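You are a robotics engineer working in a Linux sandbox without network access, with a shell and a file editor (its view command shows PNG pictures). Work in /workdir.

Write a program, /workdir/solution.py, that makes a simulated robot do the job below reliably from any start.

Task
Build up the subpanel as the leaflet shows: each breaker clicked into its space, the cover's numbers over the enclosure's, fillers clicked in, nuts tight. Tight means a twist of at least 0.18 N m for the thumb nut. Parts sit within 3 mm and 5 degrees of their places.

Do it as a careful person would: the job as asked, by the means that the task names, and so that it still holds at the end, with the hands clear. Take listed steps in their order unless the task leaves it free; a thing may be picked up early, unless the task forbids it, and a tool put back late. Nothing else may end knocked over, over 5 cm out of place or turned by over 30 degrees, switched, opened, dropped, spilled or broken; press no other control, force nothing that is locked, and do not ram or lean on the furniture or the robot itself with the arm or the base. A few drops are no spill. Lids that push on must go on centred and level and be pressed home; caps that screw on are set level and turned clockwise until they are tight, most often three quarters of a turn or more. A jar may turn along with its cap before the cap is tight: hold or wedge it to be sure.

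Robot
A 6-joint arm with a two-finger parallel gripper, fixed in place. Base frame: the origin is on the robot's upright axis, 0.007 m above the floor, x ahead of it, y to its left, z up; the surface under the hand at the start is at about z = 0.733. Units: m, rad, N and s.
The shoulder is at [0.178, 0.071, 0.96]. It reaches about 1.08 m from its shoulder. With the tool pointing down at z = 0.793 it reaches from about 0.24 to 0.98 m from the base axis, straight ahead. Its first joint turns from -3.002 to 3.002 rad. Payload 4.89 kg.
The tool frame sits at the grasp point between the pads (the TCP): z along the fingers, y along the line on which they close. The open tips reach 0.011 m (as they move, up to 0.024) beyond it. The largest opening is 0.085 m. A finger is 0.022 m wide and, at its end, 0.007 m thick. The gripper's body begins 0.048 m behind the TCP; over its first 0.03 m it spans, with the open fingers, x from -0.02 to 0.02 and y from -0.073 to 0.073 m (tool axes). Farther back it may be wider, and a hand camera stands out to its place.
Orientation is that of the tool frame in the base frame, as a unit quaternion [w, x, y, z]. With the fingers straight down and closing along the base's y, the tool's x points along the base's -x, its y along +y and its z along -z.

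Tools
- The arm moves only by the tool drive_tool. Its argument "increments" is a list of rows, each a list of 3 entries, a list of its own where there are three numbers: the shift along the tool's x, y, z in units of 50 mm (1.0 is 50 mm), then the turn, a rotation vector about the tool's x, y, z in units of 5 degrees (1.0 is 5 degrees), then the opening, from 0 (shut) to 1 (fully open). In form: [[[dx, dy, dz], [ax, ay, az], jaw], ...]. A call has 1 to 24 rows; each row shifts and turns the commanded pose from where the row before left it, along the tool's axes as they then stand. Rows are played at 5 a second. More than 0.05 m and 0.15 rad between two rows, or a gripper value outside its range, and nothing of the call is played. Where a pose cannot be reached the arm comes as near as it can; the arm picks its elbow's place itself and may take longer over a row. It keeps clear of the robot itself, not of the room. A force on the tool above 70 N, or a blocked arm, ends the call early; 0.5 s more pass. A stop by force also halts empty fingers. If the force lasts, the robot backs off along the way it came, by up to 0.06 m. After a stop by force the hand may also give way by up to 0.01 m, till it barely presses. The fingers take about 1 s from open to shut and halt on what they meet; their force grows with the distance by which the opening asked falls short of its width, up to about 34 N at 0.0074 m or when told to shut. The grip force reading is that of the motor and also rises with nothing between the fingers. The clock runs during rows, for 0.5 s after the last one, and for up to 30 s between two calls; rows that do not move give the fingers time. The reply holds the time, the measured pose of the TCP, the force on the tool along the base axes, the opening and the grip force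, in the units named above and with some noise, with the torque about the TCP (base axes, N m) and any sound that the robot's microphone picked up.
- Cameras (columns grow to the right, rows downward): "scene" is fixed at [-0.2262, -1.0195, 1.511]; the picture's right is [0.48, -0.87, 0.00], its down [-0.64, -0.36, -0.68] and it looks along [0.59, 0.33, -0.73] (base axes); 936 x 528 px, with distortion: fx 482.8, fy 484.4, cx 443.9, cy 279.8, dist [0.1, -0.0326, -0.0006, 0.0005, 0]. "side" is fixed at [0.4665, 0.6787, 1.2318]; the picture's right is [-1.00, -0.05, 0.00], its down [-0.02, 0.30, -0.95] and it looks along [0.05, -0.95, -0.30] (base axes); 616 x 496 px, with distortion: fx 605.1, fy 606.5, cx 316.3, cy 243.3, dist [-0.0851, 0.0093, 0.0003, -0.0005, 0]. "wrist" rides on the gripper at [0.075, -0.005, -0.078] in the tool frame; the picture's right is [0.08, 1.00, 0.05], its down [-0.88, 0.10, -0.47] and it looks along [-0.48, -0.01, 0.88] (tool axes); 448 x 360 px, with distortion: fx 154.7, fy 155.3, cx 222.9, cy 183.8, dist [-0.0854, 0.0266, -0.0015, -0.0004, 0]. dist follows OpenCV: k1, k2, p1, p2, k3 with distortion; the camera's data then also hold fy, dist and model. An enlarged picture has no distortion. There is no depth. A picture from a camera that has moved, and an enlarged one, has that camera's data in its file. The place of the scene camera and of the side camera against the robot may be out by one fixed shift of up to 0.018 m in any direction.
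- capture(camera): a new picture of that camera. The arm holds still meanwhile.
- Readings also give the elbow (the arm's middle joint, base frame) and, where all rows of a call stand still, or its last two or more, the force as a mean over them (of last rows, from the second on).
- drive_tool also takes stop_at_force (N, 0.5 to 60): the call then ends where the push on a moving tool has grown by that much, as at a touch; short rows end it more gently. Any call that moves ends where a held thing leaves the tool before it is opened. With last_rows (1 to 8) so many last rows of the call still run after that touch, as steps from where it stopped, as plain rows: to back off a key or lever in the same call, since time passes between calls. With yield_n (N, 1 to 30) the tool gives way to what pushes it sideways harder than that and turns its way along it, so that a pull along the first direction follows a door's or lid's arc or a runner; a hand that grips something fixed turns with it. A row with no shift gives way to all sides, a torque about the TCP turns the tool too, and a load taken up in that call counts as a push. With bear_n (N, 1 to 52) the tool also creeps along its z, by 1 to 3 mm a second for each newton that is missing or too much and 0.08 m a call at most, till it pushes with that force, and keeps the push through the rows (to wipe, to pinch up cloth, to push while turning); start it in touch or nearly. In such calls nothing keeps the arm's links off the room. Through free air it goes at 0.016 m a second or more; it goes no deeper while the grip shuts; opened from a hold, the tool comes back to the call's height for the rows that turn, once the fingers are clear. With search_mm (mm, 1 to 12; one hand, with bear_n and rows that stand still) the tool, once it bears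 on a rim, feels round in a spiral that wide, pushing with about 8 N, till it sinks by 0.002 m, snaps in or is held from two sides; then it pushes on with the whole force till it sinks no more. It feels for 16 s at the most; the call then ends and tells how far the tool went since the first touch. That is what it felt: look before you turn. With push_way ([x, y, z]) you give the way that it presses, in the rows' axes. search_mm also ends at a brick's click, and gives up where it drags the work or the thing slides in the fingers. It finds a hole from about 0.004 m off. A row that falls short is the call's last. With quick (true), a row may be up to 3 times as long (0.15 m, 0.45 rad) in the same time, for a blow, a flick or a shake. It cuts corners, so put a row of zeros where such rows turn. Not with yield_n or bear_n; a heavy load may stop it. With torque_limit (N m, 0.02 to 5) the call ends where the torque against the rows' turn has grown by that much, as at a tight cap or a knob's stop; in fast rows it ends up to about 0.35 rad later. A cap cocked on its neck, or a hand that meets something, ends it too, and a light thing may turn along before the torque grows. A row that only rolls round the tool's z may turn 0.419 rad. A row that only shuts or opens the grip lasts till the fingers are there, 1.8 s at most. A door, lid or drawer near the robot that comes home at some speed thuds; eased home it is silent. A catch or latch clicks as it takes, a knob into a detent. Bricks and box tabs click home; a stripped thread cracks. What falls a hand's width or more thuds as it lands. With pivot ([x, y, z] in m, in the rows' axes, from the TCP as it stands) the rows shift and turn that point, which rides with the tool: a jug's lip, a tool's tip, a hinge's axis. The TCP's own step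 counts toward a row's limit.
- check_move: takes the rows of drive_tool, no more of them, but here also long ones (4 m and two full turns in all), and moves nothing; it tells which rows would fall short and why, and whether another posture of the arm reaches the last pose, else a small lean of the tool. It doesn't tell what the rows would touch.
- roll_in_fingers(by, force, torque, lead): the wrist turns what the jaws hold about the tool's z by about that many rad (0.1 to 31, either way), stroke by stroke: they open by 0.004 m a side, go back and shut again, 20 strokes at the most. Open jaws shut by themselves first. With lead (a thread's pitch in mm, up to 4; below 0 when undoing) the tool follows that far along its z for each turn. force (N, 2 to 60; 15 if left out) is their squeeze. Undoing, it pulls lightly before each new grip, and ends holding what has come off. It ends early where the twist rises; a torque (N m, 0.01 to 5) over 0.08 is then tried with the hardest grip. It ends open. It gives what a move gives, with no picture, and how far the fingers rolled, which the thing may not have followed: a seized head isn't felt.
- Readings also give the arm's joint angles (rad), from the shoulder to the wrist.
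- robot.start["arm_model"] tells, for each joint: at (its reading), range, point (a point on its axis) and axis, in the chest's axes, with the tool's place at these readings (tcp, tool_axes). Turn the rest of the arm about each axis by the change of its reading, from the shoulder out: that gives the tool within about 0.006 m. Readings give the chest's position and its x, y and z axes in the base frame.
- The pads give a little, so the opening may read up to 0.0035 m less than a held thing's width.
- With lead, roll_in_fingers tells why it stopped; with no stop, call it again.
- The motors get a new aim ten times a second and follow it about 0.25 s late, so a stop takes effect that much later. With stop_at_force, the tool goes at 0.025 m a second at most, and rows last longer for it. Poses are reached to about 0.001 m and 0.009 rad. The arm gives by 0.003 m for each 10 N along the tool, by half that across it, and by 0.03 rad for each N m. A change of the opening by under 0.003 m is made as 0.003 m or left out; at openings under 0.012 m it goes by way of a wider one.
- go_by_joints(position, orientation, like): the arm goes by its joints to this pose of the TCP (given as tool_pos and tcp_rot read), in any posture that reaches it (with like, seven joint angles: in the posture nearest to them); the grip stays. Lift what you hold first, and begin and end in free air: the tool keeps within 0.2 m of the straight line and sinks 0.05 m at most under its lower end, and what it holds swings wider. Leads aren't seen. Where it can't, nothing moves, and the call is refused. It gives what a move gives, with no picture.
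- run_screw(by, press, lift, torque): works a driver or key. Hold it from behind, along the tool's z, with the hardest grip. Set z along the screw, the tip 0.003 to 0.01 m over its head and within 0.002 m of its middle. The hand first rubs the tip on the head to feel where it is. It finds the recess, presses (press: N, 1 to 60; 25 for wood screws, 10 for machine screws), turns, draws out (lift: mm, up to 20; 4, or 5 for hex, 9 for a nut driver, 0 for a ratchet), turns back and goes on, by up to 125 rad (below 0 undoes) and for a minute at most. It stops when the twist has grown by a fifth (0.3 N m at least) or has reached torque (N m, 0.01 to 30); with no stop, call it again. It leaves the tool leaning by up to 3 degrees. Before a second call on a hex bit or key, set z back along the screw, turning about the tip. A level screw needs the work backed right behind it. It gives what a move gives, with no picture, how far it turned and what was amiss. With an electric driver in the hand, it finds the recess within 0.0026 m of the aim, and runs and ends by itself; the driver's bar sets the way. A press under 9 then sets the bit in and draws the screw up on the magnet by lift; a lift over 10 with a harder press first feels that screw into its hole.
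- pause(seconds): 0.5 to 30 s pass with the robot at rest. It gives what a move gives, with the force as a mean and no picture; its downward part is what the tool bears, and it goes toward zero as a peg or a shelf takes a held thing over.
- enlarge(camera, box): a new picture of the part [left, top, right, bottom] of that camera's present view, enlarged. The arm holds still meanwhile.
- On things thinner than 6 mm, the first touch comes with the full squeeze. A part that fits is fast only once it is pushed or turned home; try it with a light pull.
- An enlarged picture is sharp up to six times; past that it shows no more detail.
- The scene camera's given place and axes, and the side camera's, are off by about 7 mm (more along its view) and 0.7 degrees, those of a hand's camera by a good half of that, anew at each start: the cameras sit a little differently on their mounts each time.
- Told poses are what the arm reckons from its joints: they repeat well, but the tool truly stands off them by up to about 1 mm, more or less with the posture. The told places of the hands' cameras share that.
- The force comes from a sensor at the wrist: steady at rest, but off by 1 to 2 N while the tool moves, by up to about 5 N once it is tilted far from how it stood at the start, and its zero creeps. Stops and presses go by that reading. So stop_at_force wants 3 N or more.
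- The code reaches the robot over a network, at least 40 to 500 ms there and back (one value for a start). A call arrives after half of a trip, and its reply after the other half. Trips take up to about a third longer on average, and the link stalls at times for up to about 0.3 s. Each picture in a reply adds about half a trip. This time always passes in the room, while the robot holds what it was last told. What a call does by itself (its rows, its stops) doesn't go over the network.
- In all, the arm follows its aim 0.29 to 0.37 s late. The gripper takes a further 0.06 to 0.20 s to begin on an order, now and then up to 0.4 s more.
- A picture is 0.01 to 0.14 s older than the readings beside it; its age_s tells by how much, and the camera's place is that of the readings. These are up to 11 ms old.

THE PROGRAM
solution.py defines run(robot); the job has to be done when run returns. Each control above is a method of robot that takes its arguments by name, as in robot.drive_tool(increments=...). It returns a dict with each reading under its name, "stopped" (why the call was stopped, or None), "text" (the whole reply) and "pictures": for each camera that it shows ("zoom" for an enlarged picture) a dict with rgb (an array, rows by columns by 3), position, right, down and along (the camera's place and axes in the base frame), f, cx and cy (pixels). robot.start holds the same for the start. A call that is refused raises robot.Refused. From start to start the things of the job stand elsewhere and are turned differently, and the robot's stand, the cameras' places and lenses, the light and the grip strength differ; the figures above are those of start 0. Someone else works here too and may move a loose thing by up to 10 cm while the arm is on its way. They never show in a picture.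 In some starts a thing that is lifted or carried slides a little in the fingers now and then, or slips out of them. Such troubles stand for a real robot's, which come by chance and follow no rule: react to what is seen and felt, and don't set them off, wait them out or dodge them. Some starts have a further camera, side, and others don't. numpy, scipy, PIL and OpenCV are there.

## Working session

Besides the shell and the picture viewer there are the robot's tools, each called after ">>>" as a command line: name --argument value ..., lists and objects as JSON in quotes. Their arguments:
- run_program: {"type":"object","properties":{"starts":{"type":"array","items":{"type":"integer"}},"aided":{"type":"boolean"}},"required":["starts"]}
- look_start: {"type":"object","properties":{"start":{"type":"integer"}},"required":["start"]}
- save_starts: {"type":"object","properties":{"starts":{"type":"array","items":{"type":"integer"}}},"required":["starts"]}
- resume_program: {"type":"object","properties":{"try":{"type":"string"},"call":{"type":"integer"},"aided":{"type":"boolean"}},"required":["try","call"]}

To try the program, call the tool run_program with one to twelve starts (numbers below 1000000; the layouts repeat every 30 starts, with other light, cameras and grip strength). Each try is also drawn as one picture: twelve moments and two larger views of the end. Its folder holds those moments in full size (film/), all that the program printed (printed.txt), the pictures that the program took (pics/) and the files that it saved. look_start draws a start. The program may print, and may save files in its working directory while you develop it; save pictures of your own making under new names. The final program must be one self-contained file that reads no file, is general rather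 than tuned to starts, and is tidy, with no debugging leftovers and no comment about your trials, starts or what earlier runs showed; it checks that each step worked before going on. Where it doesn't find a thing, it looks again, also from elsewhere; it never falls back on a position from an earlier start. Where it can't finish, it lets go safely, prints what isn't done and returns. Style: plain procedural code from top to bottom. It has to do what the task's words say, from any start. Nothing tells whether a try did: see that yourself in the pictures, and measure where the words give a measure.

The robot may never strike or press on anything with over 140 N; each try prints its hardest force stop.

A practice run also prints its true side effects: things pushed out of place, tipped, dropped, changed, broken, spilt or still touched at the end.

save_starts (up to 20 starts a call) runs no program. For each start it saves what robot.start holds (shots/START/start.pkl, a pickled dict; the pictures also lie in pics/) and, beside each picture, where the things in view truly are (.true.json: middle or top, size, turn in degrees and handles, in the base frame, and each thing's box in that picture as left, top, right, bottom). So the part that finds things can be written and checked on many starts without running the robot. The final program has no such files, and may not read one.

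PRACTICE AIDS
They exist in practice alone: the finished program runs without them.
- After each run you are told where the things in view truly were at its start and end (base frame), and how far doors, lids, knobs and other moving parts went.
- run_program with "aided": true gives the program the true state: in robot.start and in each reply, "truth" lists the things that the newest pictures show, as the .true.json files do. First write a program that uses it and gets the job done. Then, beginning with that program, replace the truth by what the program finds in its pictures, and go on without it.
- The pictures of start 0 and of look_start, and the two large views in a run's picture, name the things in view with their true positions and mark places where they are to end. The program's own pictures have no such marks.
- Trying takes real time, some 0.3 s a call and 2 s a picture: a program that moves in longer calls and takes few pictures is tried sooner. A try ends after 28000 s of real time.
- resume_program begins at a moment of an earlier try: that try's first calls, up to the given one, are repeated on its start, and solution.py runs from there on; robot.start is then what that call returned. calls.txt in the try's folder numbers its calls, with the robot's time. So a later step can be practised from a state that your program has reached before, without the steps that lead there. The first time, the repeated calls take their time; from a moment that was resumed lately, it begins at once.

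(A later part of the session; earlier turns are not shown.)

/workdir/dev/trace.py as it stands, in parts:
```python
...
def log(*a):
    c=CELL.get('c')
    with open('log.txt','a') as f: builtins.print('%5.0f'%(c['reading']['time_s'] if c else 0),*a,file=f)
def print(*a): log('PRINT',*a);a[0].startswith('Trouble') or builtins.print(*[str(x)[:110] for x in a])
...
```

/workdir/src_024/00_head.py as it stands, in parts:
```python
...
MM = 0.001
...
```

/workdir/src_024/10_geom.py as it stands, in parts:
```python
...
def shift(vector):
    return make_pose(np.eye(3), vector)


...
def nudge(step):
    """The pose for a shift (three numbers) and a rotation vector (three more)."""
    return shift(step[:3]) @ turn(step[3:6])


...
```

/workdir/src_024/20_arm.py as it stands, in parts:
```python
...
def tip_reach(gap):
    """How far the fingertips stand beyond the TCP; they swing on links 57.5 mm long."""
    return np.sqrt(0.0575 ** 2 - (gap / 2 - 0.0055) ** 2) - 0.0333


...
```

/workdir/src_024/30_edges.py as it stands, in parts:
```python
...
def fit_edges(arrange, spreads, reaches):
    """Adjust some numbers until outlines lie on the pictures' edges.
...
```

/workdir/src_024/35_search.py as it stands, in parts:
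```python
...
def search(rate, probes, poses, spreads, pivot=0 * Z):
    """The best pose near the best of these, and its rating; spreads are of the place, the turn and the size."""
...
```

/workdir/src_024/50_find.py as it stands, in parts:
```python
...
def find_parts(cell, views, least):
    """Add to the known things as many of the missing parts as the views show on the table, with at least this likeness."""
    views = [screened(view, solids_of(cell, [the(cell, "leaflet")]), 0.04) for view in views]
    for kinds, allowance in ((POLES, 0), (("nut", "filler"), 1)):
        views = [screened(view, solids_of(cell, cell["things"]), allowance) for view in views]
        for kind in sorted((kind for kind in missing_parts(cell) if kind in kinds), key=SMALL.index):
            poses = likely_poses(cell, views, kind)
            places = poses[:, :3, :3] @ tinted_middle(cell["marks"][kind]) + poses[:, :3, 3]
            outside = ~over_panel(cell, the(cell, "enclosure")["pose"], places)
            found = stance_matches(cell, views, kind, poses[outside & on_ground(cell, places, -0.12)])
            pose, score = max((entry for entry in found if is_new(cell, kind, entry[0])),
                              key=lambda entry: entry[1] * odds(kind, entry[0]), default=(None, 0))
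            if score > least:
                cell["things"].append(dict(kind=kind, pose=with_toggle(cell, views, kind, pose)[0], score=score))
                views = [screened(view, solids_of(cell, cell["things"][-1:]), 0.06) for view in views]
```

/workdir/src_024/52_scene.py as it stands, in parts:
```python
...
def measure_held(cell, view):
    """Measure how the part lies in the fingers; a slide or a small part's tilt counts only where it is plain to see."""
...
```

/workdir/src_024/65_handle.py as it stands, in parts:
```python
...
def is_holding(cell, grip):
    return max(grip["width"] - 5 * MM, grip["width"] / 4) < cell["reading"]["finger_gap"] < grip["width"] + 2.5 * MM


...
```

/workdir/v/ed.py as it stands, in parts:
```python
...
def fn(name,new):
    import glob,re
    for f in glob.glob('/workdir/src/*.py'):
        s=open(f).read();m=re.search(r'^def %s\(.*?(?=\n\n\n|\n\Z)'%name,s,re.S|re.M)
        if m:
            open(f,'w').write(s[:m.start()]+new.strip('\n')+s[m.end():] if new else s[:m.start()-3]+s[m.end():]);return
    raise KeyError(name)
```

View /workdir/v/a.jpg

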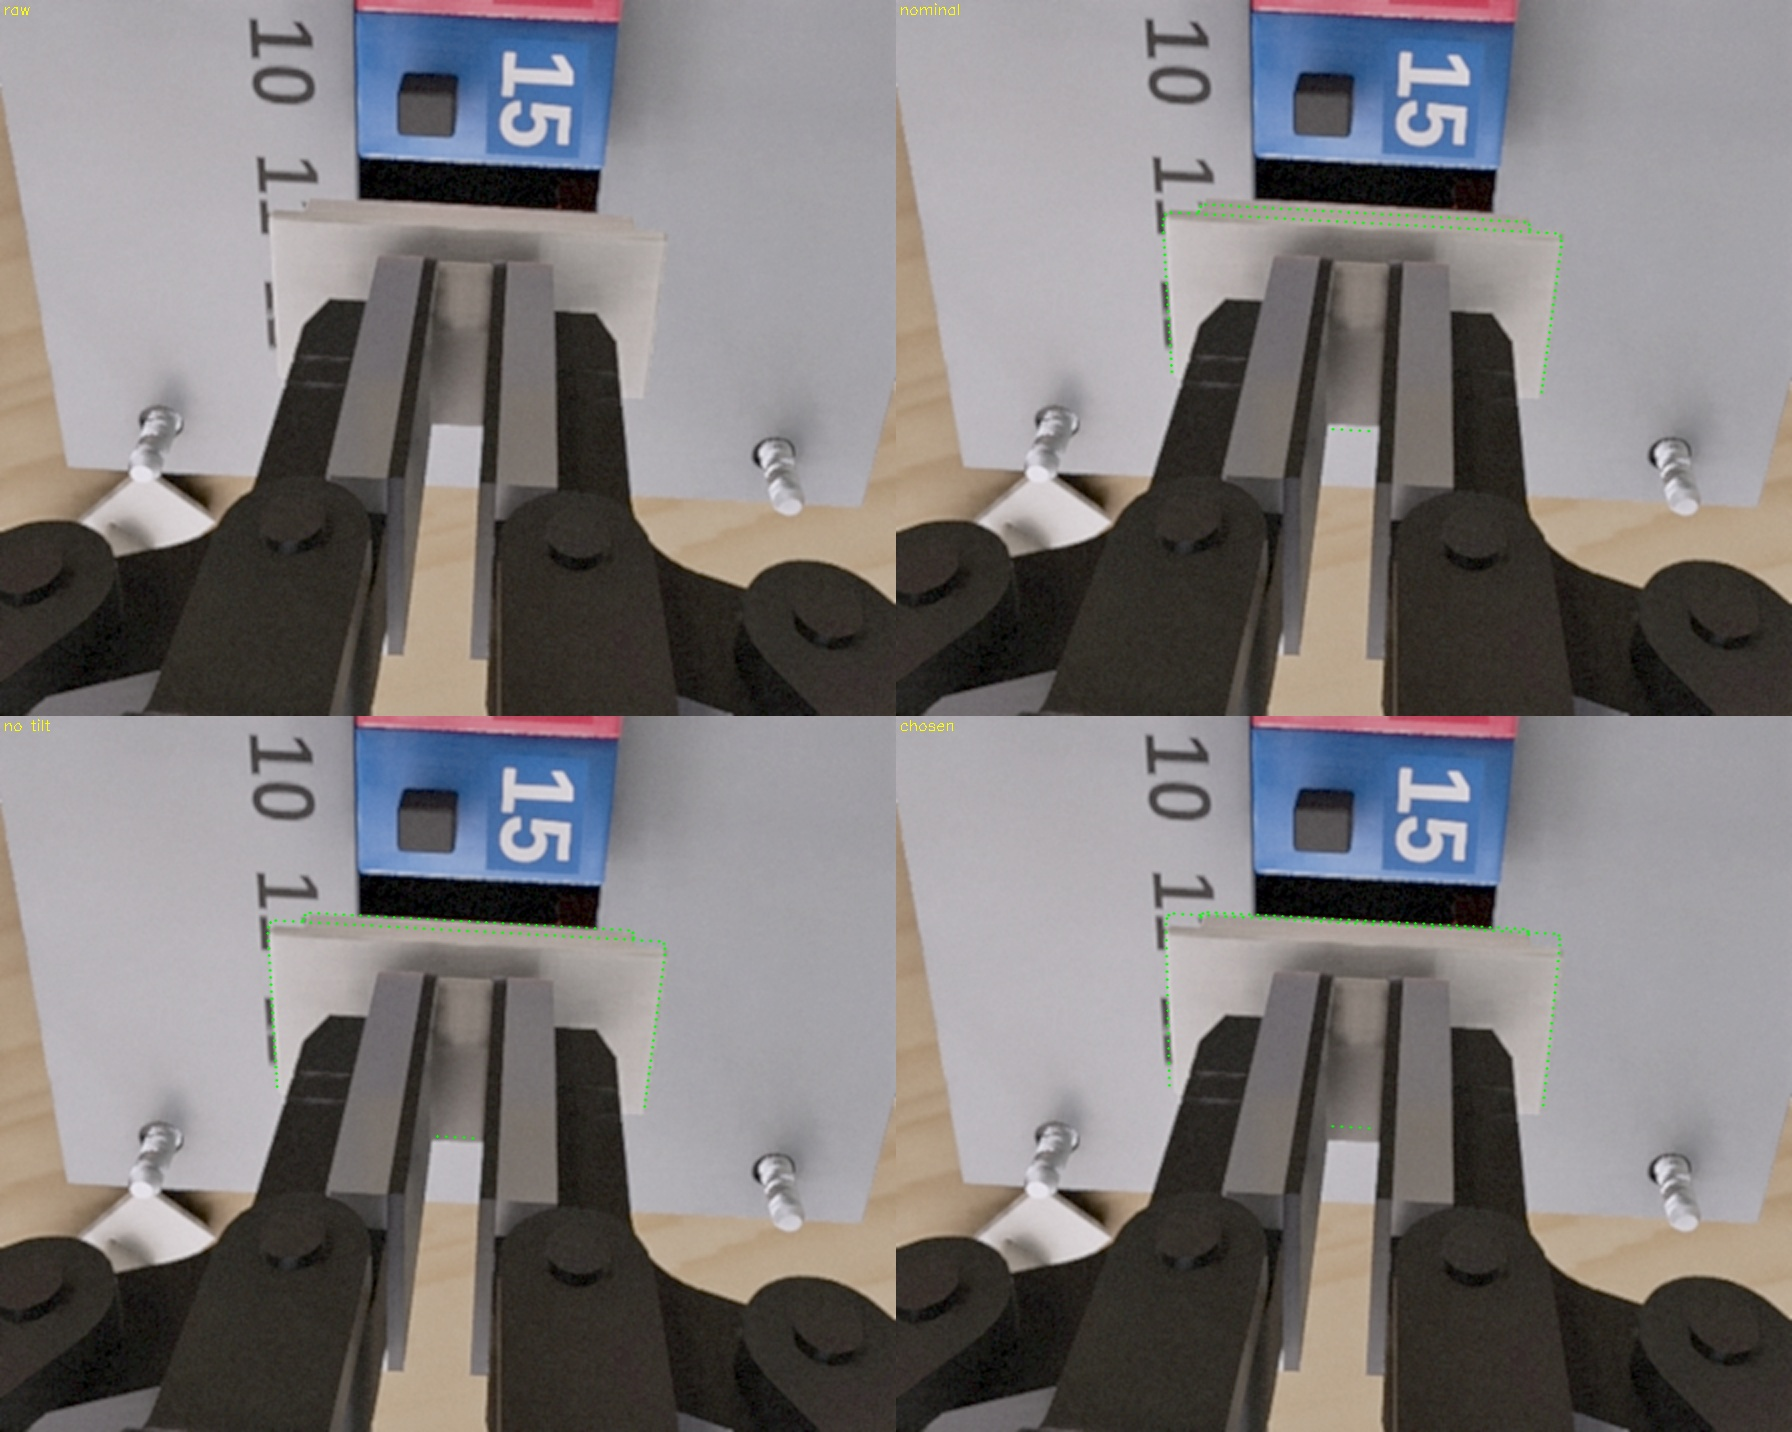

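```bash
cd /workdir; python3 - <<'E'
import glob,re
import numpy as np
for f in sorted(glob.glob('runs/0[12]*/log.txt')):
    kind=None
    L=open(f).read().split('\n')
    for i,l in enumerate(L):
        m=re.search(r'close_on v\d+ c\d+ (\w+)',l)
        if m: kind=m.group(1)
        if 'measure_held' in l:
            a=re.findall(r'\[([^\]]*)\]',l)
            if len(a)<2: continue
            p,r=[np.array(x.split(),float) for x in a[:2]]
            if (kind!='cover' and abs(r[:2]).max()>0.5) or abs(p).max()>2.6:
                n=0
                for l2 in L[i+1:]:
                    if 'close_on' in l2 or 'Trouble' in l2: break
                    n+='touch_down' in l2
                if f>='runs/018': print(f[5:-8],kind,l.strip()[:100],n,'!!' if 'Trouble' in l2 else '')
E
```

```text
018_start10 green 403 measure_held v43 c189 sh 0.90 [ 0.7 -0.1  4.8] [0.  0.  0.1] tilted 0.86 [-0.2 -0.7  0.1] 1 
018_start12 green 351 measure_held v71 c173 sh 0.91 [0.4 0.3 4. ] [ 0.   0.  -0.2] tilted 0.85 [ 0.1 -0.7 -0.3] 1 
018_start12 red 448 measure_held v76 c219 sh 0.84 [ 0.2 -0.1  3.4] [ 0.   0.  -0.3] tilted 0.84 [-0.1 -0.4 -0. ] 1 
018_start12 blue 1005 measure_held v105 c479 sh 0.84 [ 0.8 -0.   3. ] [ 0.   0.  -0.2] tilted 0.81 [-0.5 -0.6 -0.2] 1 
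018_start14 red 416 measure_held v63 c218 sh 0.89 [1.  0.1 3.2] [0.  0.  0.6] tilted 0.90 [-0.1 -0.9 -0.1] 1 
018_start18 yellow 452 measure_held v45 c251 sh 0.88 [0.1 0.1 0.9] [-1.  -1.1 -0.3] tilted 0.88 [-1.  -1.1 -0.3] 1 
018_start19 filler 1296 measure_held v108 c656 sh 0.75 [0.9 0.5 0.2] [-0.4 -5.4 -0. ] tilted 0.75 [-0.4 -5.4 -0. ] 1 
019_start20 blue 506 measure_held v52 c231 sh 0.56 [ 0.3  0.3 -2.7] [ 0.  0. -0.] tilted 0.69 [-0.4  2.1  0.8] 0 !!
019_start20 yellow 702 measure_held v72 c324 sh 0.75 [-0.2  0.4  3. ] [0.  0.  0.1] tilted 0.79 [ 0.1 -1.3  0.1] 1 
019_start20 red 1005 measure_held v88 c477 sh 0.74 [1.2 0.1 4.8] [ 0.  0. -0.] tilted 0.69 [0.5 2.  0.2] 1 
019_start20 filler 1411 measure_held v127 c682 sh 0.65 [-2.7  0.6  0.9] [ 0.  0. -0.] tilted 0.64 [-0.5  0.5 -0.2] 4 
019_start28 yellow 739 measure_held v70 c369 sh 0.84 [-0.3  0.1  0.4] [-0.3 -1.5  0.2] tilted 0.84 [-0.3 -1.5  0.2] 1 
019_start28 blue 811 measure_held v76 c406 sh 0.90 [ 0.9  0.5 -1.1] [ 0.1 -0.7 -0.2] tilted 0.90 [ 0.1 -0.7 -0.2] 1 
019_start3 yellow 1079 measure_held v114 c483 sh 0.73 [0.6 0.6 4. ] [ 0.   0.  -0.3] tilted 0.87 [-0.4 -1.3 -0.1] 1 
019_start3 blue 1595 measure_held v161 c728 sh 0.87 [-1.3  0.2  1.3] [-0.1  2.6 -0.3] tilted 0.87 [-0.1  2.6 -0.3] 1 
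019_start3 cover 2150 measure_held v256 c1002 sh 0.87 [-0.9  0.7  2.9] [ 0.9 -0.3  0.1] tilted 0.87 [ 0.9 -0.3  0.1] 1 
019_start3 filler 2249 measure_held v263 c1055 sh 0.42 [ 5.7  0.2 -0.5] [ 0.  0. -0.] tilted 0.56 [-0.1  4.3 -0.2] 11 
019_start3 nut 3116 measure_held v318 c1419 sh 0.77 [-0.1  0.5  3. ] [0. 0. 0.] tilted 0.82 [-0.1  2.8  0. ] 1 !!
019_start4 red 1656 measure_held v229 c852 sh 0.82 [-0.   0.1  0.3] [-0.6 -1.2 -0.1] tilted 0.82 [-0.6 -1.2 -0.1] 1 
019_start4 blue 1764 measure_held v235 c909 sh 0.65 [-0.1 -0.3  4.3] [ 0.  0. -0.] tilted 0.73 [ 0.1 -1.6 -0.1] 1 
023_start60 cover 1019 measure_held v114 c576 sh 0.88 [0.1 0.4 3. ] [ 1.3 -0.5  0.4] tilted 0.88 [ 1.3 -0.5  0.4] 1 
023_start62 red 279 measure_held v31 c130 sh 0.73 [0.5 0.3 4.6] [ 0.   0.  -0.1] tilted 0.86 [-0.2 -1.3 -0.2] 1 
023_start62 cover 966 measure_held v76 c495 sh 0.78 [-0.4  0.4  5.2] [0.1 0.1 0.1] tilted 0.78 [0.1 0.1 0.1] 1 
023_start63 filler 952 measure_held v79 c545 sh 0.70 [ 3.9  0.3 -0.2] [ 0.1  5.1 -0.4] tilted 0.70 [ 0.1  5.1 -0.4] 13 !!
023_start64 red 416 measure_held v46 c197 sh 0.87 [ 0.5 -0.1  0.2] [-0.8 -1.1 -0.3] tilted 0.87 [-0.8 -1.1 -0.3] 1 
023_start65 yellow 529 measure_held v47 c241 sh 0.88 [ 0.5 -0.2  0.2] [-0.2 -1.2 -0.4] tilted 0.88 [-0.2 -1.2 -0.4] 1 
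023_start68 blue 826 measure_held v73 c433 sh 0.97 [0.4 0.1 5.1] [ 0.   0.  -0.1] tilted 0.96 [-0.3 -0.4 -0.1] 1 
023_start68 blue 1210 measure_held v127 c652 sh 0.95 [0.6 0.6 5.1] [ 0.   0.  -0.4] tilted 0.95 [-0.4 -0.6 -0.2] 1 
023_start70 filler 1197 measure_held v114 c675 sh 0.75 [ 1.8  0.3 -0.5] [-0.2  4.1  0. ] tilted 0.75 [-0.2  4.1  0. ] 2 
023_start71 yellow 752 measure_held v75 c351 sh 0.89 [-1.1 -0.   4.6] [ 0.   0.  -0.9] tilted 0.94 [ 0.3 -1.3  0. ] 1 
024_start61 red 1097 measure_held v77 c503 sh 0.83 [-0.1 -0.1  4.5] [0.  0.  0.1] 1 
024_start80 blue 394 measure_held v39 c190 sh 0.92 [0.3 0.4 4.9] [ 0.   0.  -0.2] 1 
024_start82 filler 985 measure_held v75 c500 sh 0.78 [ 2.4 -0.1  0.6] [-0.1 -8.7 -0.1] 13 !!
024_start83 blue 1065 measure_held v95 c553 sh 0.86 [ 0.3 -0.4  4.1] [ 0.   0.  -0.1] 1 
```

```bash
cd /workdir; python3 - <<'E'
import sys; sys.path.insert(0,'v')
from ed import *
fn('measure_held','''def measure_held(cell, view):
    """Measure how the part lies in the fingers; only the cover sags, and a slide counts only where it is plain to see."""
    held, tool, fits = cell["held"], cell["tool"], []
    shape, pads = cell["shapes"][held["kind"]], shift((tip_reach(cell["reading"]["finger_gap"]) - 6 * MM) * Z)
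    sag = 0.01 * (held["kind"] == "cover")

    def in_hand(step):
        return pads @ nudge(step) @ shift(slip * MM * Z) @ inv(pads) @ held["in hand"]

    for slip in (0, 4, 8, 12):
        numbers, share = fit_edges(lambda step: [(view, shape, tool @ in_hand(step))],
                                   (2 * MM, 0.3 * MM, MM, sag, 4 * sag, 0.01), (6, 4, 2.5, 1.5, 0.8))
        fits.append((share - 0.08 * (slip > 0), share, in_hand(numbers)))
    _, share, pose = max(fits, key=lambda fit: fit[0])
    if share < 0.4 or not is_holding(cell, held["grip"]):
        raise RuntimeError("it has slipped in the fingers")
    held["in hand"] = pose
''')
E
sed -i 's/pose=with_toggle(cell, views, kind, pose)\[0\], score=score)/pose=with_toggle(cell, views, kind, pose)[0])/' src/50_find.py; grep -n '"score"\|score=' src/*.py dev/trace.py; tail -20 src/52_scene.py
python3 - <<'E'
import glob,re
import numpy as np
for f in sorted(glob.glob('/workdir/runs/024*/moves.txt')):
    L=open(f).read().split('\n'); out=[]; last=None; fz=0
    for l in L:
        p=l.split()
        if len(p)<3: continue
        if p[2]=='stroke':
            last=float(re.search(r'T \[([^\]]*)\]',l).group(1).split()[2])
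        elif p[2]=='let_go' and last is not None: out.append(last); last=None
    log=open(f.replace('moves','log')).read()
    print(f.split('/')[-2],out,'snaps',log.count('heard snap'),set(re.findall(r'heard (\w+)',log)))
E
```

```text
    job["seat"] = job["seat"] @ shift(apply(inv(seat), pose[:3, 3]))


def measure_held(cell, view):
    """Measure how the part lies in the fingers; only the cover sags, and a slide counts only where it is plain to see."""
    held, tool, fits = cell["held"], cell["tool"], []
    shape, pads = cell["shapes"][held["kind"]], shift((tip_reach(cell["reading"]["finger_gap"]) - 6 * MM) * Z)
    sag = 0.01 * (held["kind"] == "cover")

    def in_hand(step):
        return pads @ nudge(step) @ shift(slip * MM * Z) @ inv(pads) @ held["in hand"]

    for slip in (0, 4, 8, 12):
        numbers, share = fit_edges(lambda step: [(view, shape, tool @ in_hand(step))],
                                   (2 * MM, 0.3 * MM, MM, sag, 4 * sag, 0.01), (6, 4, 2.5, 1.5, 0.8))
        fits.append((share - 0.08 * (slip > 0), share, in_hand(numbers)))
    _, share, pose = max(fits, key=lambda fit: fit[0])
    if share < 0.4 or not is_holding(cell, held["grip"]):
        raise RuntimeError("it has slipped in the fingers")
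    held["in hand"] = pose
024_start61 [37.0, 39.0, 42.0, 50.0] snaps 11 {'snap'}
024_start67 [31.0, 37.0, 30.0, 31.0] snaps 11 {'snap'}
024_start72 [35.0, 44.0, 39.0, 38.0] snaps 11 {'snap'}
024_start75 [39.0, 41.0, 38.0, 40.0] snaps 11 {'snap'}
024_start78 [34.0, 34.0, 32.0, 32.0] snaps 11 {'snap'}
024_start80 [37.0, 36.0, 46.0, 38.0] snaps 11 {'snap', 'None'}
024_start81 [42.0, 42.0, 34.0, 41.0] snaps 11 {'thud', 'snap', 'None'}
024_start82 [37.0, 37.0, 42.0, 38.0] snaps 11 {'snap'}
024_start83 [37.0, 41.0, 40.0, 43.0] snaps 11 {'thud', 'snap'}
024_start85 [38.0, 37.0, 35.0, 40.0] snaps 11 {'snap'}
024_start87 [49.0, 36.0, 35.0, 40.0] snaps 11 {'snap', 'None'}
024_start89 [35.0, 36.0, 35.0, 35.0] snaps 11 {'snap'}
```

```bash
cd /workdir; cat src/00_head.py src/10_geom.py src/20_arm.py src/42_room.py src/45_cam.py src/60_plan.py
```

```text
"""Build up a subpanel: breakers, cover, fillers and thumb nuts, as its leaflet shows.

The wrist camera is calibrated on the enclosure. Each part is then found by its colours, measured by
fitting its outline, and measured again in the fingers before it is pressed or turned home.
Poses are 4 x 4 matrices in the base frame; lengths are metres unless they are marked as mm.
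"""
import itertools
from collections import Counter
from functools import partial, reduce

import cv2
import numpy as np
from numpy.linalg import inv, norm
from scipy.spatial import ConvexHull
from scipy.spatial.transform import Rotation

MM = 0.001
DEG = np.pi / 180
X, Y, Z = np.eye(3)


# ---------------------------------------------------------------- poses

def make_pose(axes, place):
    pose = np.eye(4)
    pose[:3, :3], pose[:3, 3] = axes, place
    return pose


def shift(vector):
    return make_pose(np.eye(3), vector)


def turn(vector):
    return make_pose(cv2.Rodrigues(np.array(vector, float))[0], 0)


def scaled(size):
    return make_pose(size * np.eye(3), 0)


def nudge(step):
    """The pose for a shift (three numbers) and a rotation vector (three more)."""
    return shift(step[:3]) @ turn(step[3:6])


def slid(pose, step):
    """The pose after a level shift (two numbers) and a turn on the spot (a third)."""
    return make_pose(turn(step[2] * Z)[:3, :3] @ pose[:3, :3], pose[:3, 3] + [step[0], step[1], 0])


def apply(pose, points):
    return np.asarray(points) @ pose[:3, :3].T + pose[:3, 3]


def turn_between(first, second):
    """The rotation vector from one pose to another, in the axes of the first."""
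    return Rotation.from_matrix(first[:3, :3].T @ second[:3, :3]).as_rotvec()


def heading(vector):
    return np.arctan2(vector[1], vector[0])


def level(angle):
    return np.array([np.cos(angle), np.sin(angle), 0])


def wrap(angle):
    return (angle + np.pi) % (2 * np.pi) - np.pi


def box(x, y, z):
    """A box as its lowest and highest corner; a single number is a half width."""
    return np.sort([np.array([-s, s] if np.isscalar(s) else s, float) for s in (x, y, z)]).T


def corners(boxes):
    return np.array([corner for b in boxes for corner in itertools.product(*b.T)])


def within(points, boxes):
    """Which points lie inside one of the boxes."""
    points = np.asarray(points)[:, None]
    return ((points > boxes[:, 0]) & (points < boxes[:, 1])).all(2).any(1)


def bounds(boxes, extra=0.0):
    """The corners of one box round all of these."""
    return corners([np.array([boxes[:, 0].min(0) - extra, boxes[:, 1].max(0) + extra])])


# ---------------------------------------------------------------- the arm and the hand

OPEN = 0.085


def measure_arm(start):
    """The first joint's place and the links' lengths, from the robot's own model."""
    model = start["arm_model"]
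    points, axes = np.array(model["point"]), np.array(model["axis"])
    upper, fore = (norm(np.cross(points[j] - points[i], axes[1])) for i, j in ((1, 3), (3, 4)))
    return dict(base=points[0] + start["chest position"], upper=upper, fore=fore, aside=(points[5] - points[0]) @ axes[1],
                wrist=abs((points[6] - points[5]) @ axes[5]), hand=(model["tcp"] - points[5]) @ axes[6],
                reach=upper + fore - 4 * MM, roll=model["range"][6][1] - 0.06)


def posture_of(arm, tool):
    """The base's swing, the wrist's distance and height, and the three wrist angles for a tool pose."""
    centre = tool[:3, 3] - arm["hand"] * tool[:3, 2] - arm["base"]
    swing = heading(centre) - np.arcsin(min(arm["aside"] / norm(centre[:2]), 1))
    ahead, left = level(swing), level(swing + np.pi / 2)
    pitch = np.arctan2(tool[:3, 2] @ ahead, -tool[2, 2])
    link = np.cos(pitch) * ahead + np.sin(pitch) * Z
    wrist = centre - arm["wrist"] * link
    return np.array([swing, wrist @ ahead, wrist[2], pitch, np.arcsin(np.clip(tool[:3, 2] @ left, -1, 1)),
                     np.arctan2(tool[:3, 1] @ link, -tool[:3, 0] @ link)])


def tool_at(arm, posture):
    swing, distance, height, pitch, sideways, roll = posture
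    return (shift(arm["base"]) @ turn(swing * Z) @ shift([distance, arm["aside"], height]) @ turn(-pitch * Y)
            @ shift(arm["wrist"] * X) @ turn(sideways * X) @ turn(np.pi * Y) @ turn(roll * Z) @ shift(arm["hand"] * Z))


def spare_reach(arm, tool):
    """How much farther the arm could stretch; below zero where it can't take this pose."""
    posture = posture_of(arm, tool)
    if abs(posture[5]) > arm["roll"] or abs(posture[4]) > 0.9 or posture[1] < 0.2:
        return -1.0
    return arm["reach"] - norm(posture[1:3])


def hand_pose(place, facing, lean=0.0):
    """Fingers down, with the camera looking along the heading given and the fingers leaning that way."""
    return shift(place) @ turn(facing * Z) @ turn((np.pi - lean) * Y)


def tip_reach(gap):
    """How far the fingertips stand beyond the TCP; they swing on links 57.5 mm long."""
    return np.sqrt(0.0575 ** 2 - (gap / 2 - 0.0055) ** 2) - 0.0333


def hand_boxes(gap):
    """What the hand hides from its camera."""
    half, tip = gap / 2 / MM, tip_reach(gap) / MM
    return np.array([box(12.5, (s * (half - 1), s * (half + 9)), (tip - 40, tip + 1)) for s in SIDES]
                    + [box(21, (s * (half - 1), s * (half + 33)), (-60, tip - 36)) for s in SIDES]
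                    + [box(22, 76, (-80, -47))]) * MM


def hand_balls(cell, gap):
    """The hand as balls (x, y, z, radius) in the tool frame."""
    half, tip = gap / 2 / MM, tip_reach(gap) / MM
    balls = [(x, s * (half + y), tip - back, 0) for s in SIDES for x in (-11, 0, 11) for y in (0, 7.5)
             for back in (0, 6, 13, 21, 30)]
    balls += [(x, s * y, z, radius) for s in SIDES for wide, y, z, radius in (
        (12, half + 8, tip - 44, 8), (7, half + 17, tip - 47, 8), (7, half + 25, tip - 51, 8),
        (7, half / 2 + 43, tip / 2 - 64, 9), (7, 60, -80, 11), (11, half / 2 + 10, -55, 10), (10, 0, -62, 13),
        (10, 30, -85, 17)) for x in (-wide, wide)]
    balls += [(-45, y, z, 16) for y in (-9, 9) for z in (-98, -120)] + [(0, 0, z, 42) for z in (-125, -160, -195)]
    return np.vstack([np.array(balls) * MM, np.r_[apply(cell["mount"], -0.015 * Z), 0.025]])


def arm_balls(arm, tool):
    """The wrist and the forearm as balls in the base frame."""
    swing, distance, height = posture_of(arm, tool)[:3]
    centre = tool[:3, 3] - arm["hand"] * tool[:3, 2]
    end = arm["base"] + distance * level(swing) + height * Z
    corner = end + arm["aside"] * level(swing + np.pi / 2)
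    stretch = np.hypot(distance, height)
    bend = (stretch ** 2 + arm["upper"] ** 2 - arm["fore"] ** 2) / (2 * stretch * arm["upper"])
    rise = np.arctan2(height, distance) + np.arccos(np.clip(bend, -1, 1))
    elbow = arm["base"] + arm["upper"] * (np.cos(rise) * level(swing) + np.sin(rise) * Z)
    places = [centre, (centre + corner) / 2, corner, (corner + end) / 2, *np.linspace(end, elbow, 7)]
    return np.c_[places, [0.062, 0.048] * 2 + [0.062] + [0.052] * 5 + [0.08]]


# ---------------------------------------------------------------- keeping clear of things

MARGIN = 1.5 * MM
HOVER = 0.105           # above the table: clear of everything but the leaflet


def solids_of(cell, things):
    return [(thing["pose"], cell["shapes"][thing["kind"]]["boxes"]) for thing in things]


def others(cell, thing):
    return [other for other in cell["things"] if other is not thing]


def obstacles(cell, things, measured=()):
    """The boxes of these things as frames and half sizes; those of roughly known things are padded."""
    frames, halves = [], []
    for thing in things:
        exact = thing.get("fitted") or any(thing is other for other in measured)
        for solid in cell["shapes"][thing["kind"]]["boxes"]:
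            frames.append(inv(thing["pose"] @ shift(solid.mean(0)))[:3])
            halves.append(np.ptp(solid, axis=0) / 2 + (0 if exact else 3 * MM))
    return np.vstack(frames), np.concatenate(halves)


def clearance(room, balls):
    frames, halves = room
    beyond = np.maximum(abs(balls[:, :3] @ frames[:, :3].T + frames[:, 3]) - halves, 0) ** 2
    return (np.sqrt((beyond[:, 0::3] + beyond[:, 1::3] + beyond[:, 2::3]).min(1)) - balls[:, 3]).min()


def lattice(boxes, pose):
    """Boxes as balls of no size."""
    points = np.vstack([np.stack(np.meshgrid(*[np.linspace(low, high, int((high - low) / 0.02) + 2) for low, high in solid.T]),
                                 -1).reshape(-1, 3) for solid in boxes])
    return np.c_[apply(pose, points), np.zeros(len(points))]


def balls_at(cell, tool, hand):
    return np.vstack([np.c_[apply(tool, hand[:, :3]), hand[:, 3]], arm_balls(cell["arm"], tool)])


def is_free(cell, room, tools, hand):
    """Whether the arm reaches all these poses with the hand's balls clear of the things and the table."""
    if any(spare_reach(cell["arm"], tool) < -1e-6 for tool in tools):
        return False
    return all((balls[:, 2] - balls[:, 3]).min() - cell["table"] > MARGIN and clearance(room, balls) > MARGIN
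               for balls in (balls_at(cell, tool, hand) for tool in tools))


def within_reach(arm, tool):
    """The pose, drawn in toward the robot and rolled back as far as needed."""
    posture = posture_of(arm, tool)
    posture[1] = np.clip(posture[1], 0.21, np.sqrt(arm["reach"] ** 2 - posture[2] ** 2))
    posture[5] = np.clip(posture[5], 1e-3 - arm["roll"], arm["roll"] - 1e-3)
    return tool_at(arm, posture)


def travel(cell, goal):
    """Take the hand, and what it holds, to a pose by the lowest way that is clear."""
    if norm(turn_between(cell["aim"], cell["tool"])) > 0.012 or norm((cell["aim"] - cell["tool"])[:3, 3]) > 4 * MM:
        cell["aim"] = cell["tool"]
    arm, held, room = cell["arm"], cell["held"], obstacles(cell, cell["things"])
    hand = hand_balls(cell, max(cell["gap"], cell["reading"]["finger_gap"]))
    if held:
        hand = np.vstack([hand, lattice(cell["shapes"][held["kind"]]["boxes"], held["in hand"])])
    nearby = norm(goal[:2, 3] - cell["aim"][:2, 3]) < 0.1
    for height in (0.03, 0.06, HOVER, 0.14, 0.2, 0.26, 0.32)[0 if nearby else 2:]:
        stops = [cell["aim"], goal]
        for pose in stops[:]:
            lowest = (apply(pose, hand[:, :3])[:, 2] - hand[:, 3]).min()
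            stops.insert(-1, within_reach(arm, shift(max(cell["table"] + height - lowest, 0) * Z) @ pose))
        up, across, down = (swing_path(arm, first, last) * int(abs(last - first).max() > 1e-4) for first, last in zip(stops, stops[1:]))
        in_the_open = list(itertools.dropwhile(lambda pose: not is_free(cell, room, [pose], hand), up))
        if is_free(cell, room, in_the_open + across + down, hand):
            break
    else:
        raise RuntimeError("there is no clear way for the hand")
    path = up + across + down
    stopped = path and drive(cell, path)["stopped"]
    if stopped or norm(goal[:3, 3] - cell["tool"][:3, 3]) > 0.01:
        cell["aim"] = cell["tool"]
        raise RuntimeError(f"the hand did not arrive ({stopped})")


# ---------------------------------------------------------------- taking pictures

def camera_pose(picture):
    axes = np.c_[picture["right"], picture["down"], picture["along"]]
    return make_pose(Rotation.from_matrix(axes).as_matrix(), picture["position"])


def look(cell, points):
    """A wrist picture, enlarged to the part of the view in which these points lie."""
    lens = cell["robot"].start["pictures"]["wrist"]
    size = np.array(lens["rgb"].shape[1::-1])
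    seen = apply(inv(cell["tool"] @ cell["mount"]), points)
    flat = np.clip(seen[:, :2] / np.maximum(seen[:, 2:], 1e-3), -1.6, 1.6)
    square = np.minimum((flat ** 2).sum(1, keepdims=True), 2)
    k1, k2 = lens.get("dist", (0, 0))[:2]
    pixels = np.clip(lens["f"] * flat * (1 + k1 * square + k2 * square ** 2) + [lens["cx"], lens["cy"]], 0, size)
    half = size / 2 * np.clip((np.ptp(pixels, axis=0) / size).max(), 1 / 6, 1)
    middle = np.clip((pixels.min(0) + pixels.max(0)) / 2, half, size - half)
    area = np.r_[middle - half, middle + half].round().astype(int).tolist()
    picture = cell["robot"].enlarge(camera="wrist", box=area)["pictures"]["zoom"]
    return make_view(cell, picture)


def make_view(cell, picture):
    told = camera_pose(picture)
    colours = cv2.GaussianBlur(picture["rgb"].astype(np.float32) / 255, (0, 0), 0.7)
    view = dict(told=told, pose=told @ cell["correction"], tool=cell["tool"], colours=colours, tone=colours ** 0.7,
                f=float(picture["f"]), centre=np.array([picture["cx"], picture["cy"]]) - 0.5, screens=[],
                depth=np.pad(np.full(np.array(colours.shape[:2]) - 2, 9, np.float32), 1, constant_values=-9))
    if "wood" in cell:
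        sort_tints(view, cell["wood"], cell["grey"])
    return screened(view, [(cell["tool"], hand_boxes(cell["reading"]["finger_gap"]))])


def screened(view, solids, allowance=0.0):
    """The view without what lies behind these solids, each a pose and its boxes, or just in front of them."""
    depth, screens = view["depth"].copy(), list(view["screens"])
    for pose, boxes in solids:
        eye, shown = apply(inv(pose), view["pose"][:3, 3]), []
        for solid in boxes:
            padded, mask = solid + [[-2 * MM], [2 * MM]], np.zeros(depth.shape, np.uint8)
            pixels = np.clip(project(view, apply(pose, corners([padded]))), -30000, 30000)
            rows, columns = cv2.fillConvexPoly(mask, cv2.convexHull(pixels.round().astype(np.int32)), 1).nonzero()
            enter, leave = crossing(eye, ways_through(view, np.c_[columns, rows]) @ pose[:3, :3], padded)
            hit = (enter < leave) & (enter > 0)
            depth[rows[hit], columns[hit]] = np.minimum(depth[rows[hit], columns[hit]], enter[hit] - allowance)
            shown.append(hit.any())
        screens += [(pose, boxes[shown])] * any(shown)
    return {**view, "depth": depth, "screens": screens}


# ---------------------------------------------------------------- choosing grips and resting places

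def seat_of(cell, job):
    return the(cell, job["onto"])["pose"] @ job["seat"]


def backed_off(cell, tool):
    """The pose from which the fingers go straight in to a grip."""
    return tool @ shift(-np.clip((cell["table"] + HOVER + 0.02 - tool[2, 3]) / -tool[2, 2], 0.06, 0.1) * Z)


def comes_from_above(pose, grip):
    axes = (pose @ grip["spin"] @ grip["pose"])[2, :3]
    return axes[2] < -0.48 and abs(axes[1]) < 0.65


def can_grip(cell, room, pose, grip):
    """Whether the fingers can go in to a part with this grip, close, and lift it."""
    tool = pose @ grip["spin"] @ grip["pose"]
    if not comes_from_above(pose, grip) or spare_reach(cell["arm"], shift(0.03 * Z) @ tool) < 3 * MM:
        return False
    return (is_free(cell, room, np.linspace(tool, backed_off(cell, tool), 4), hand_balls(cell, grip["opening"]))
            and is_free(cell, room, [tool], hand_balls(cell, grip["width"] + 2.1 * MARGIN)))


def is_handy(cell, room, grips, pose):
    """Whether one of these grips works on a part at this pose, even if it ends up a little farther out or in."""
    outward = 0.01 * level(bearing_of(cell, pose[:3, 3]))
    return any(all(can_grip(cell, room, shift(side * outward) @ pose, grip) for side in SIDES[::-1]) for grip in grips)


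def seating(cell, job, grip):
    """The part's pose in its seat, of those that look alike, that the hand can best give it with this grip."""
    room, seat = obstacles(cell, cell["things"]), seat_of(cell, job)
    spins = [other for other in cell["grips"][job["kind"]] if np.array_equal(other["pose"], grip["pose"])]
    spins.sort(key=lambda other: abs(posture_of(cell["arm"], seat @ other["spin"] @ other["pose"])[5]))
    return next((other["spin"] for other in spins if can_grip(cell, room, seat, other)), None)


def final_grips(cell, job):
    return [grip for grip in cell["grips"][job["kind"]] if grip["final"] and seating(cell, job, grip) is not None]


def on_ground(cell, places, inset):
    """Which places lie so far inside the part of the table over which the things were spread at first."""
    return (places[..., :2] @ cell["ground"][:, :2].T + cell["ground"][:, 2] < -inset).all(-1)


def suits(cell, stance, grip):
    """Whether the hand stays above the table with this grip on a part in this stance."""
    tool, hand = stance @ grip["spin"] @ grip["pose"], hand_balls(cell, grip["width"])
    return comes_from_above(stance, grip) and (apply(tool, hand[:, :3])[:, 2] - hand[:, 3]).min() > MARGIN


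def free_spots(cell, room, place):
    """Places on the table, well apart and in reach; those near this place and with room round them come first."""
    middle, spots = np.r_[place[:2], cell["table"]], []
    places = grid(middle, 0.7, 0.015)
    places = places[on_ground(cell, places, 0.02) & (norm((places - cell["arm"]["base"])[:, :2], axis=1) < 0.87)]
    rooms = np.array([min(clearance(room, np.r_[place + 0.01 * Z, 0][None]), 0.075) for place in places])
    for index in np.argsort(norm(places - middle, axis=1) - 12 * rooms):
        if rooms[index] > 0.025 and all(norm(places[index] - spot) > 0.04 for spot in spots):
            spots.append(places[index])
    return spots[:30]


def resting_place(cell, thing, grips, finals):
    """A grip, and a pose on the table in which the part is nearer to being fitted than it is now."""
    kind, pose, room = thing["kind"], thing["pose"], obstacles(cell, others(cell, thing))
    boxes, all_stances = cell["shapes"][kind]["boxes"], cell["stances"][kind]
    spots = free_spots(cell, room, apply(pose, bounds(boxes).mean(0)))
    roomy = room[0], room[1] + 6 * MM
    for stance in all_stances:
        if stance[2, 2] < pose[2, 2] - 0.9:
            break
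        onward = [grip for grip in cell["grips"][kind] if suits(cell, stance, grip) and (stance @ grip["spin"] @ grip["pose"])[2, 2] < -0.6
                  and any(better[2, 2] > stance[2, 2] + 0.01 and suits(cell, better, grip) for better in all_stances)]
        usable = [grip for grip in grips if suits(cell, stance, grip)]
        usable.sort(key=lambda grip: round(max((p @ grip["spin"] @ grip["pose"])[2, 2] for p in (pose, stance)), 2))
        for spot, grip in itertools.product(spots, usable[:6]):
            for target in sorted(spread_out([spot], np.arange(0, 360, 30) * DEG, [stance]), key=lambda p: norm(turn_between(pose, p))):
                if (can_grip(cell, room, target, grip) and clearance(roomy, lattice(boxes, target)) > MARGIN
                        and is_handy(cell, roomy, onward or finals, target)):
                    return grip, target
    return None


def sliding_place(cell, thing, grips, is_good):
    """A grip, and the nearest good pose to which the loose cover or the panel can be slid."""
    pose, boxes = thing["pose"], cell["shapes"]["cover"]["boxes"]
    still = [other for other in others(cell, thing) if not (other.get("fitted") and thing.get("fitted"))]
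    room, steps = obstacles(cell, still), itertools.product(grid(0 * Z, 0.2, 0.015), np.array([0, 10, -10, 20, -20]) * DEG)
    steps = sorted((np.r_[way[:2], angle] for way, angle in steps), key=lambda step: norm(step * [1, 1, 0.2]))
    for barriers in (still, [other for other in still if other["kind"] not in SMALL]):
        barrier = obstacles(cell, barriers)
        for step in steps:
            target = slid(pose, step)
            if not (on_ground(cell, target[:3, 3], 0.06) and is_good(target)):
                continue
            swept = [lattice(boxes, slid(pose, share * step)) * [1, 1, 0, 0] + [0, 0, cell["table"] + 5 * MM, 0]
                     for share in np.linspace(1, 0, 6, endpoint=False)]
            if all(clearance(barrier, balls) > MARGIN for balls in swept):
                for grip in grips:
                    if can_grip(cell, room, target, grip):
                        return grip, target
    return None


def possible_grips(cell, thing):
    """The grips for which there is room round a part; in a tight spot, with the fingers opened less."""
    grips, room = cell["grips"][thing["kind"]], obstacles(cell, cell["things"], [thing])
    narrow, tight = [{**grip, "opening": grip["width"] + 7 * MM} for grip in grips], obstacles(cell, cell["things"], cell["things"])
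    return ([grip for grip in grips if can_grip(cell, room, thing["pose"], grip)]
            or [grip for grip in narrow if can_grip(cell, tight, thing["pose"], grip)])


def plan_move(cell, thing, job):
    """A grip for the part, and the pose to move it to first, or None if that grip takes it to its seat."""
    grips, finals = possible_grips(cell, thing), final_grips(cell, job)
    direct = [grip for grip in grips if any(grip is final for final in finals)]
    if direct:
        tools = [thing["pose"] @ grip["spin"] @ grip["pose"] for grip in direct]
        rolls = [posture_of(cell["arm"], tool)[5] - posture_of(cell["arm"], cell["aim"])[5] for tool in tools]
        return direct[np.argmin([1000 * tool[2, 2] + abs(roll) for tool, roll in zip(tools, rolls)])], None
    if thing["kind"] != "cover":
        return resting_place(cell, thing, grips, finals)
    return sliding_place(cell, thing, grips, partial(is_handy, cell, obstacles(cell, others(cell, thing)), finals))
```

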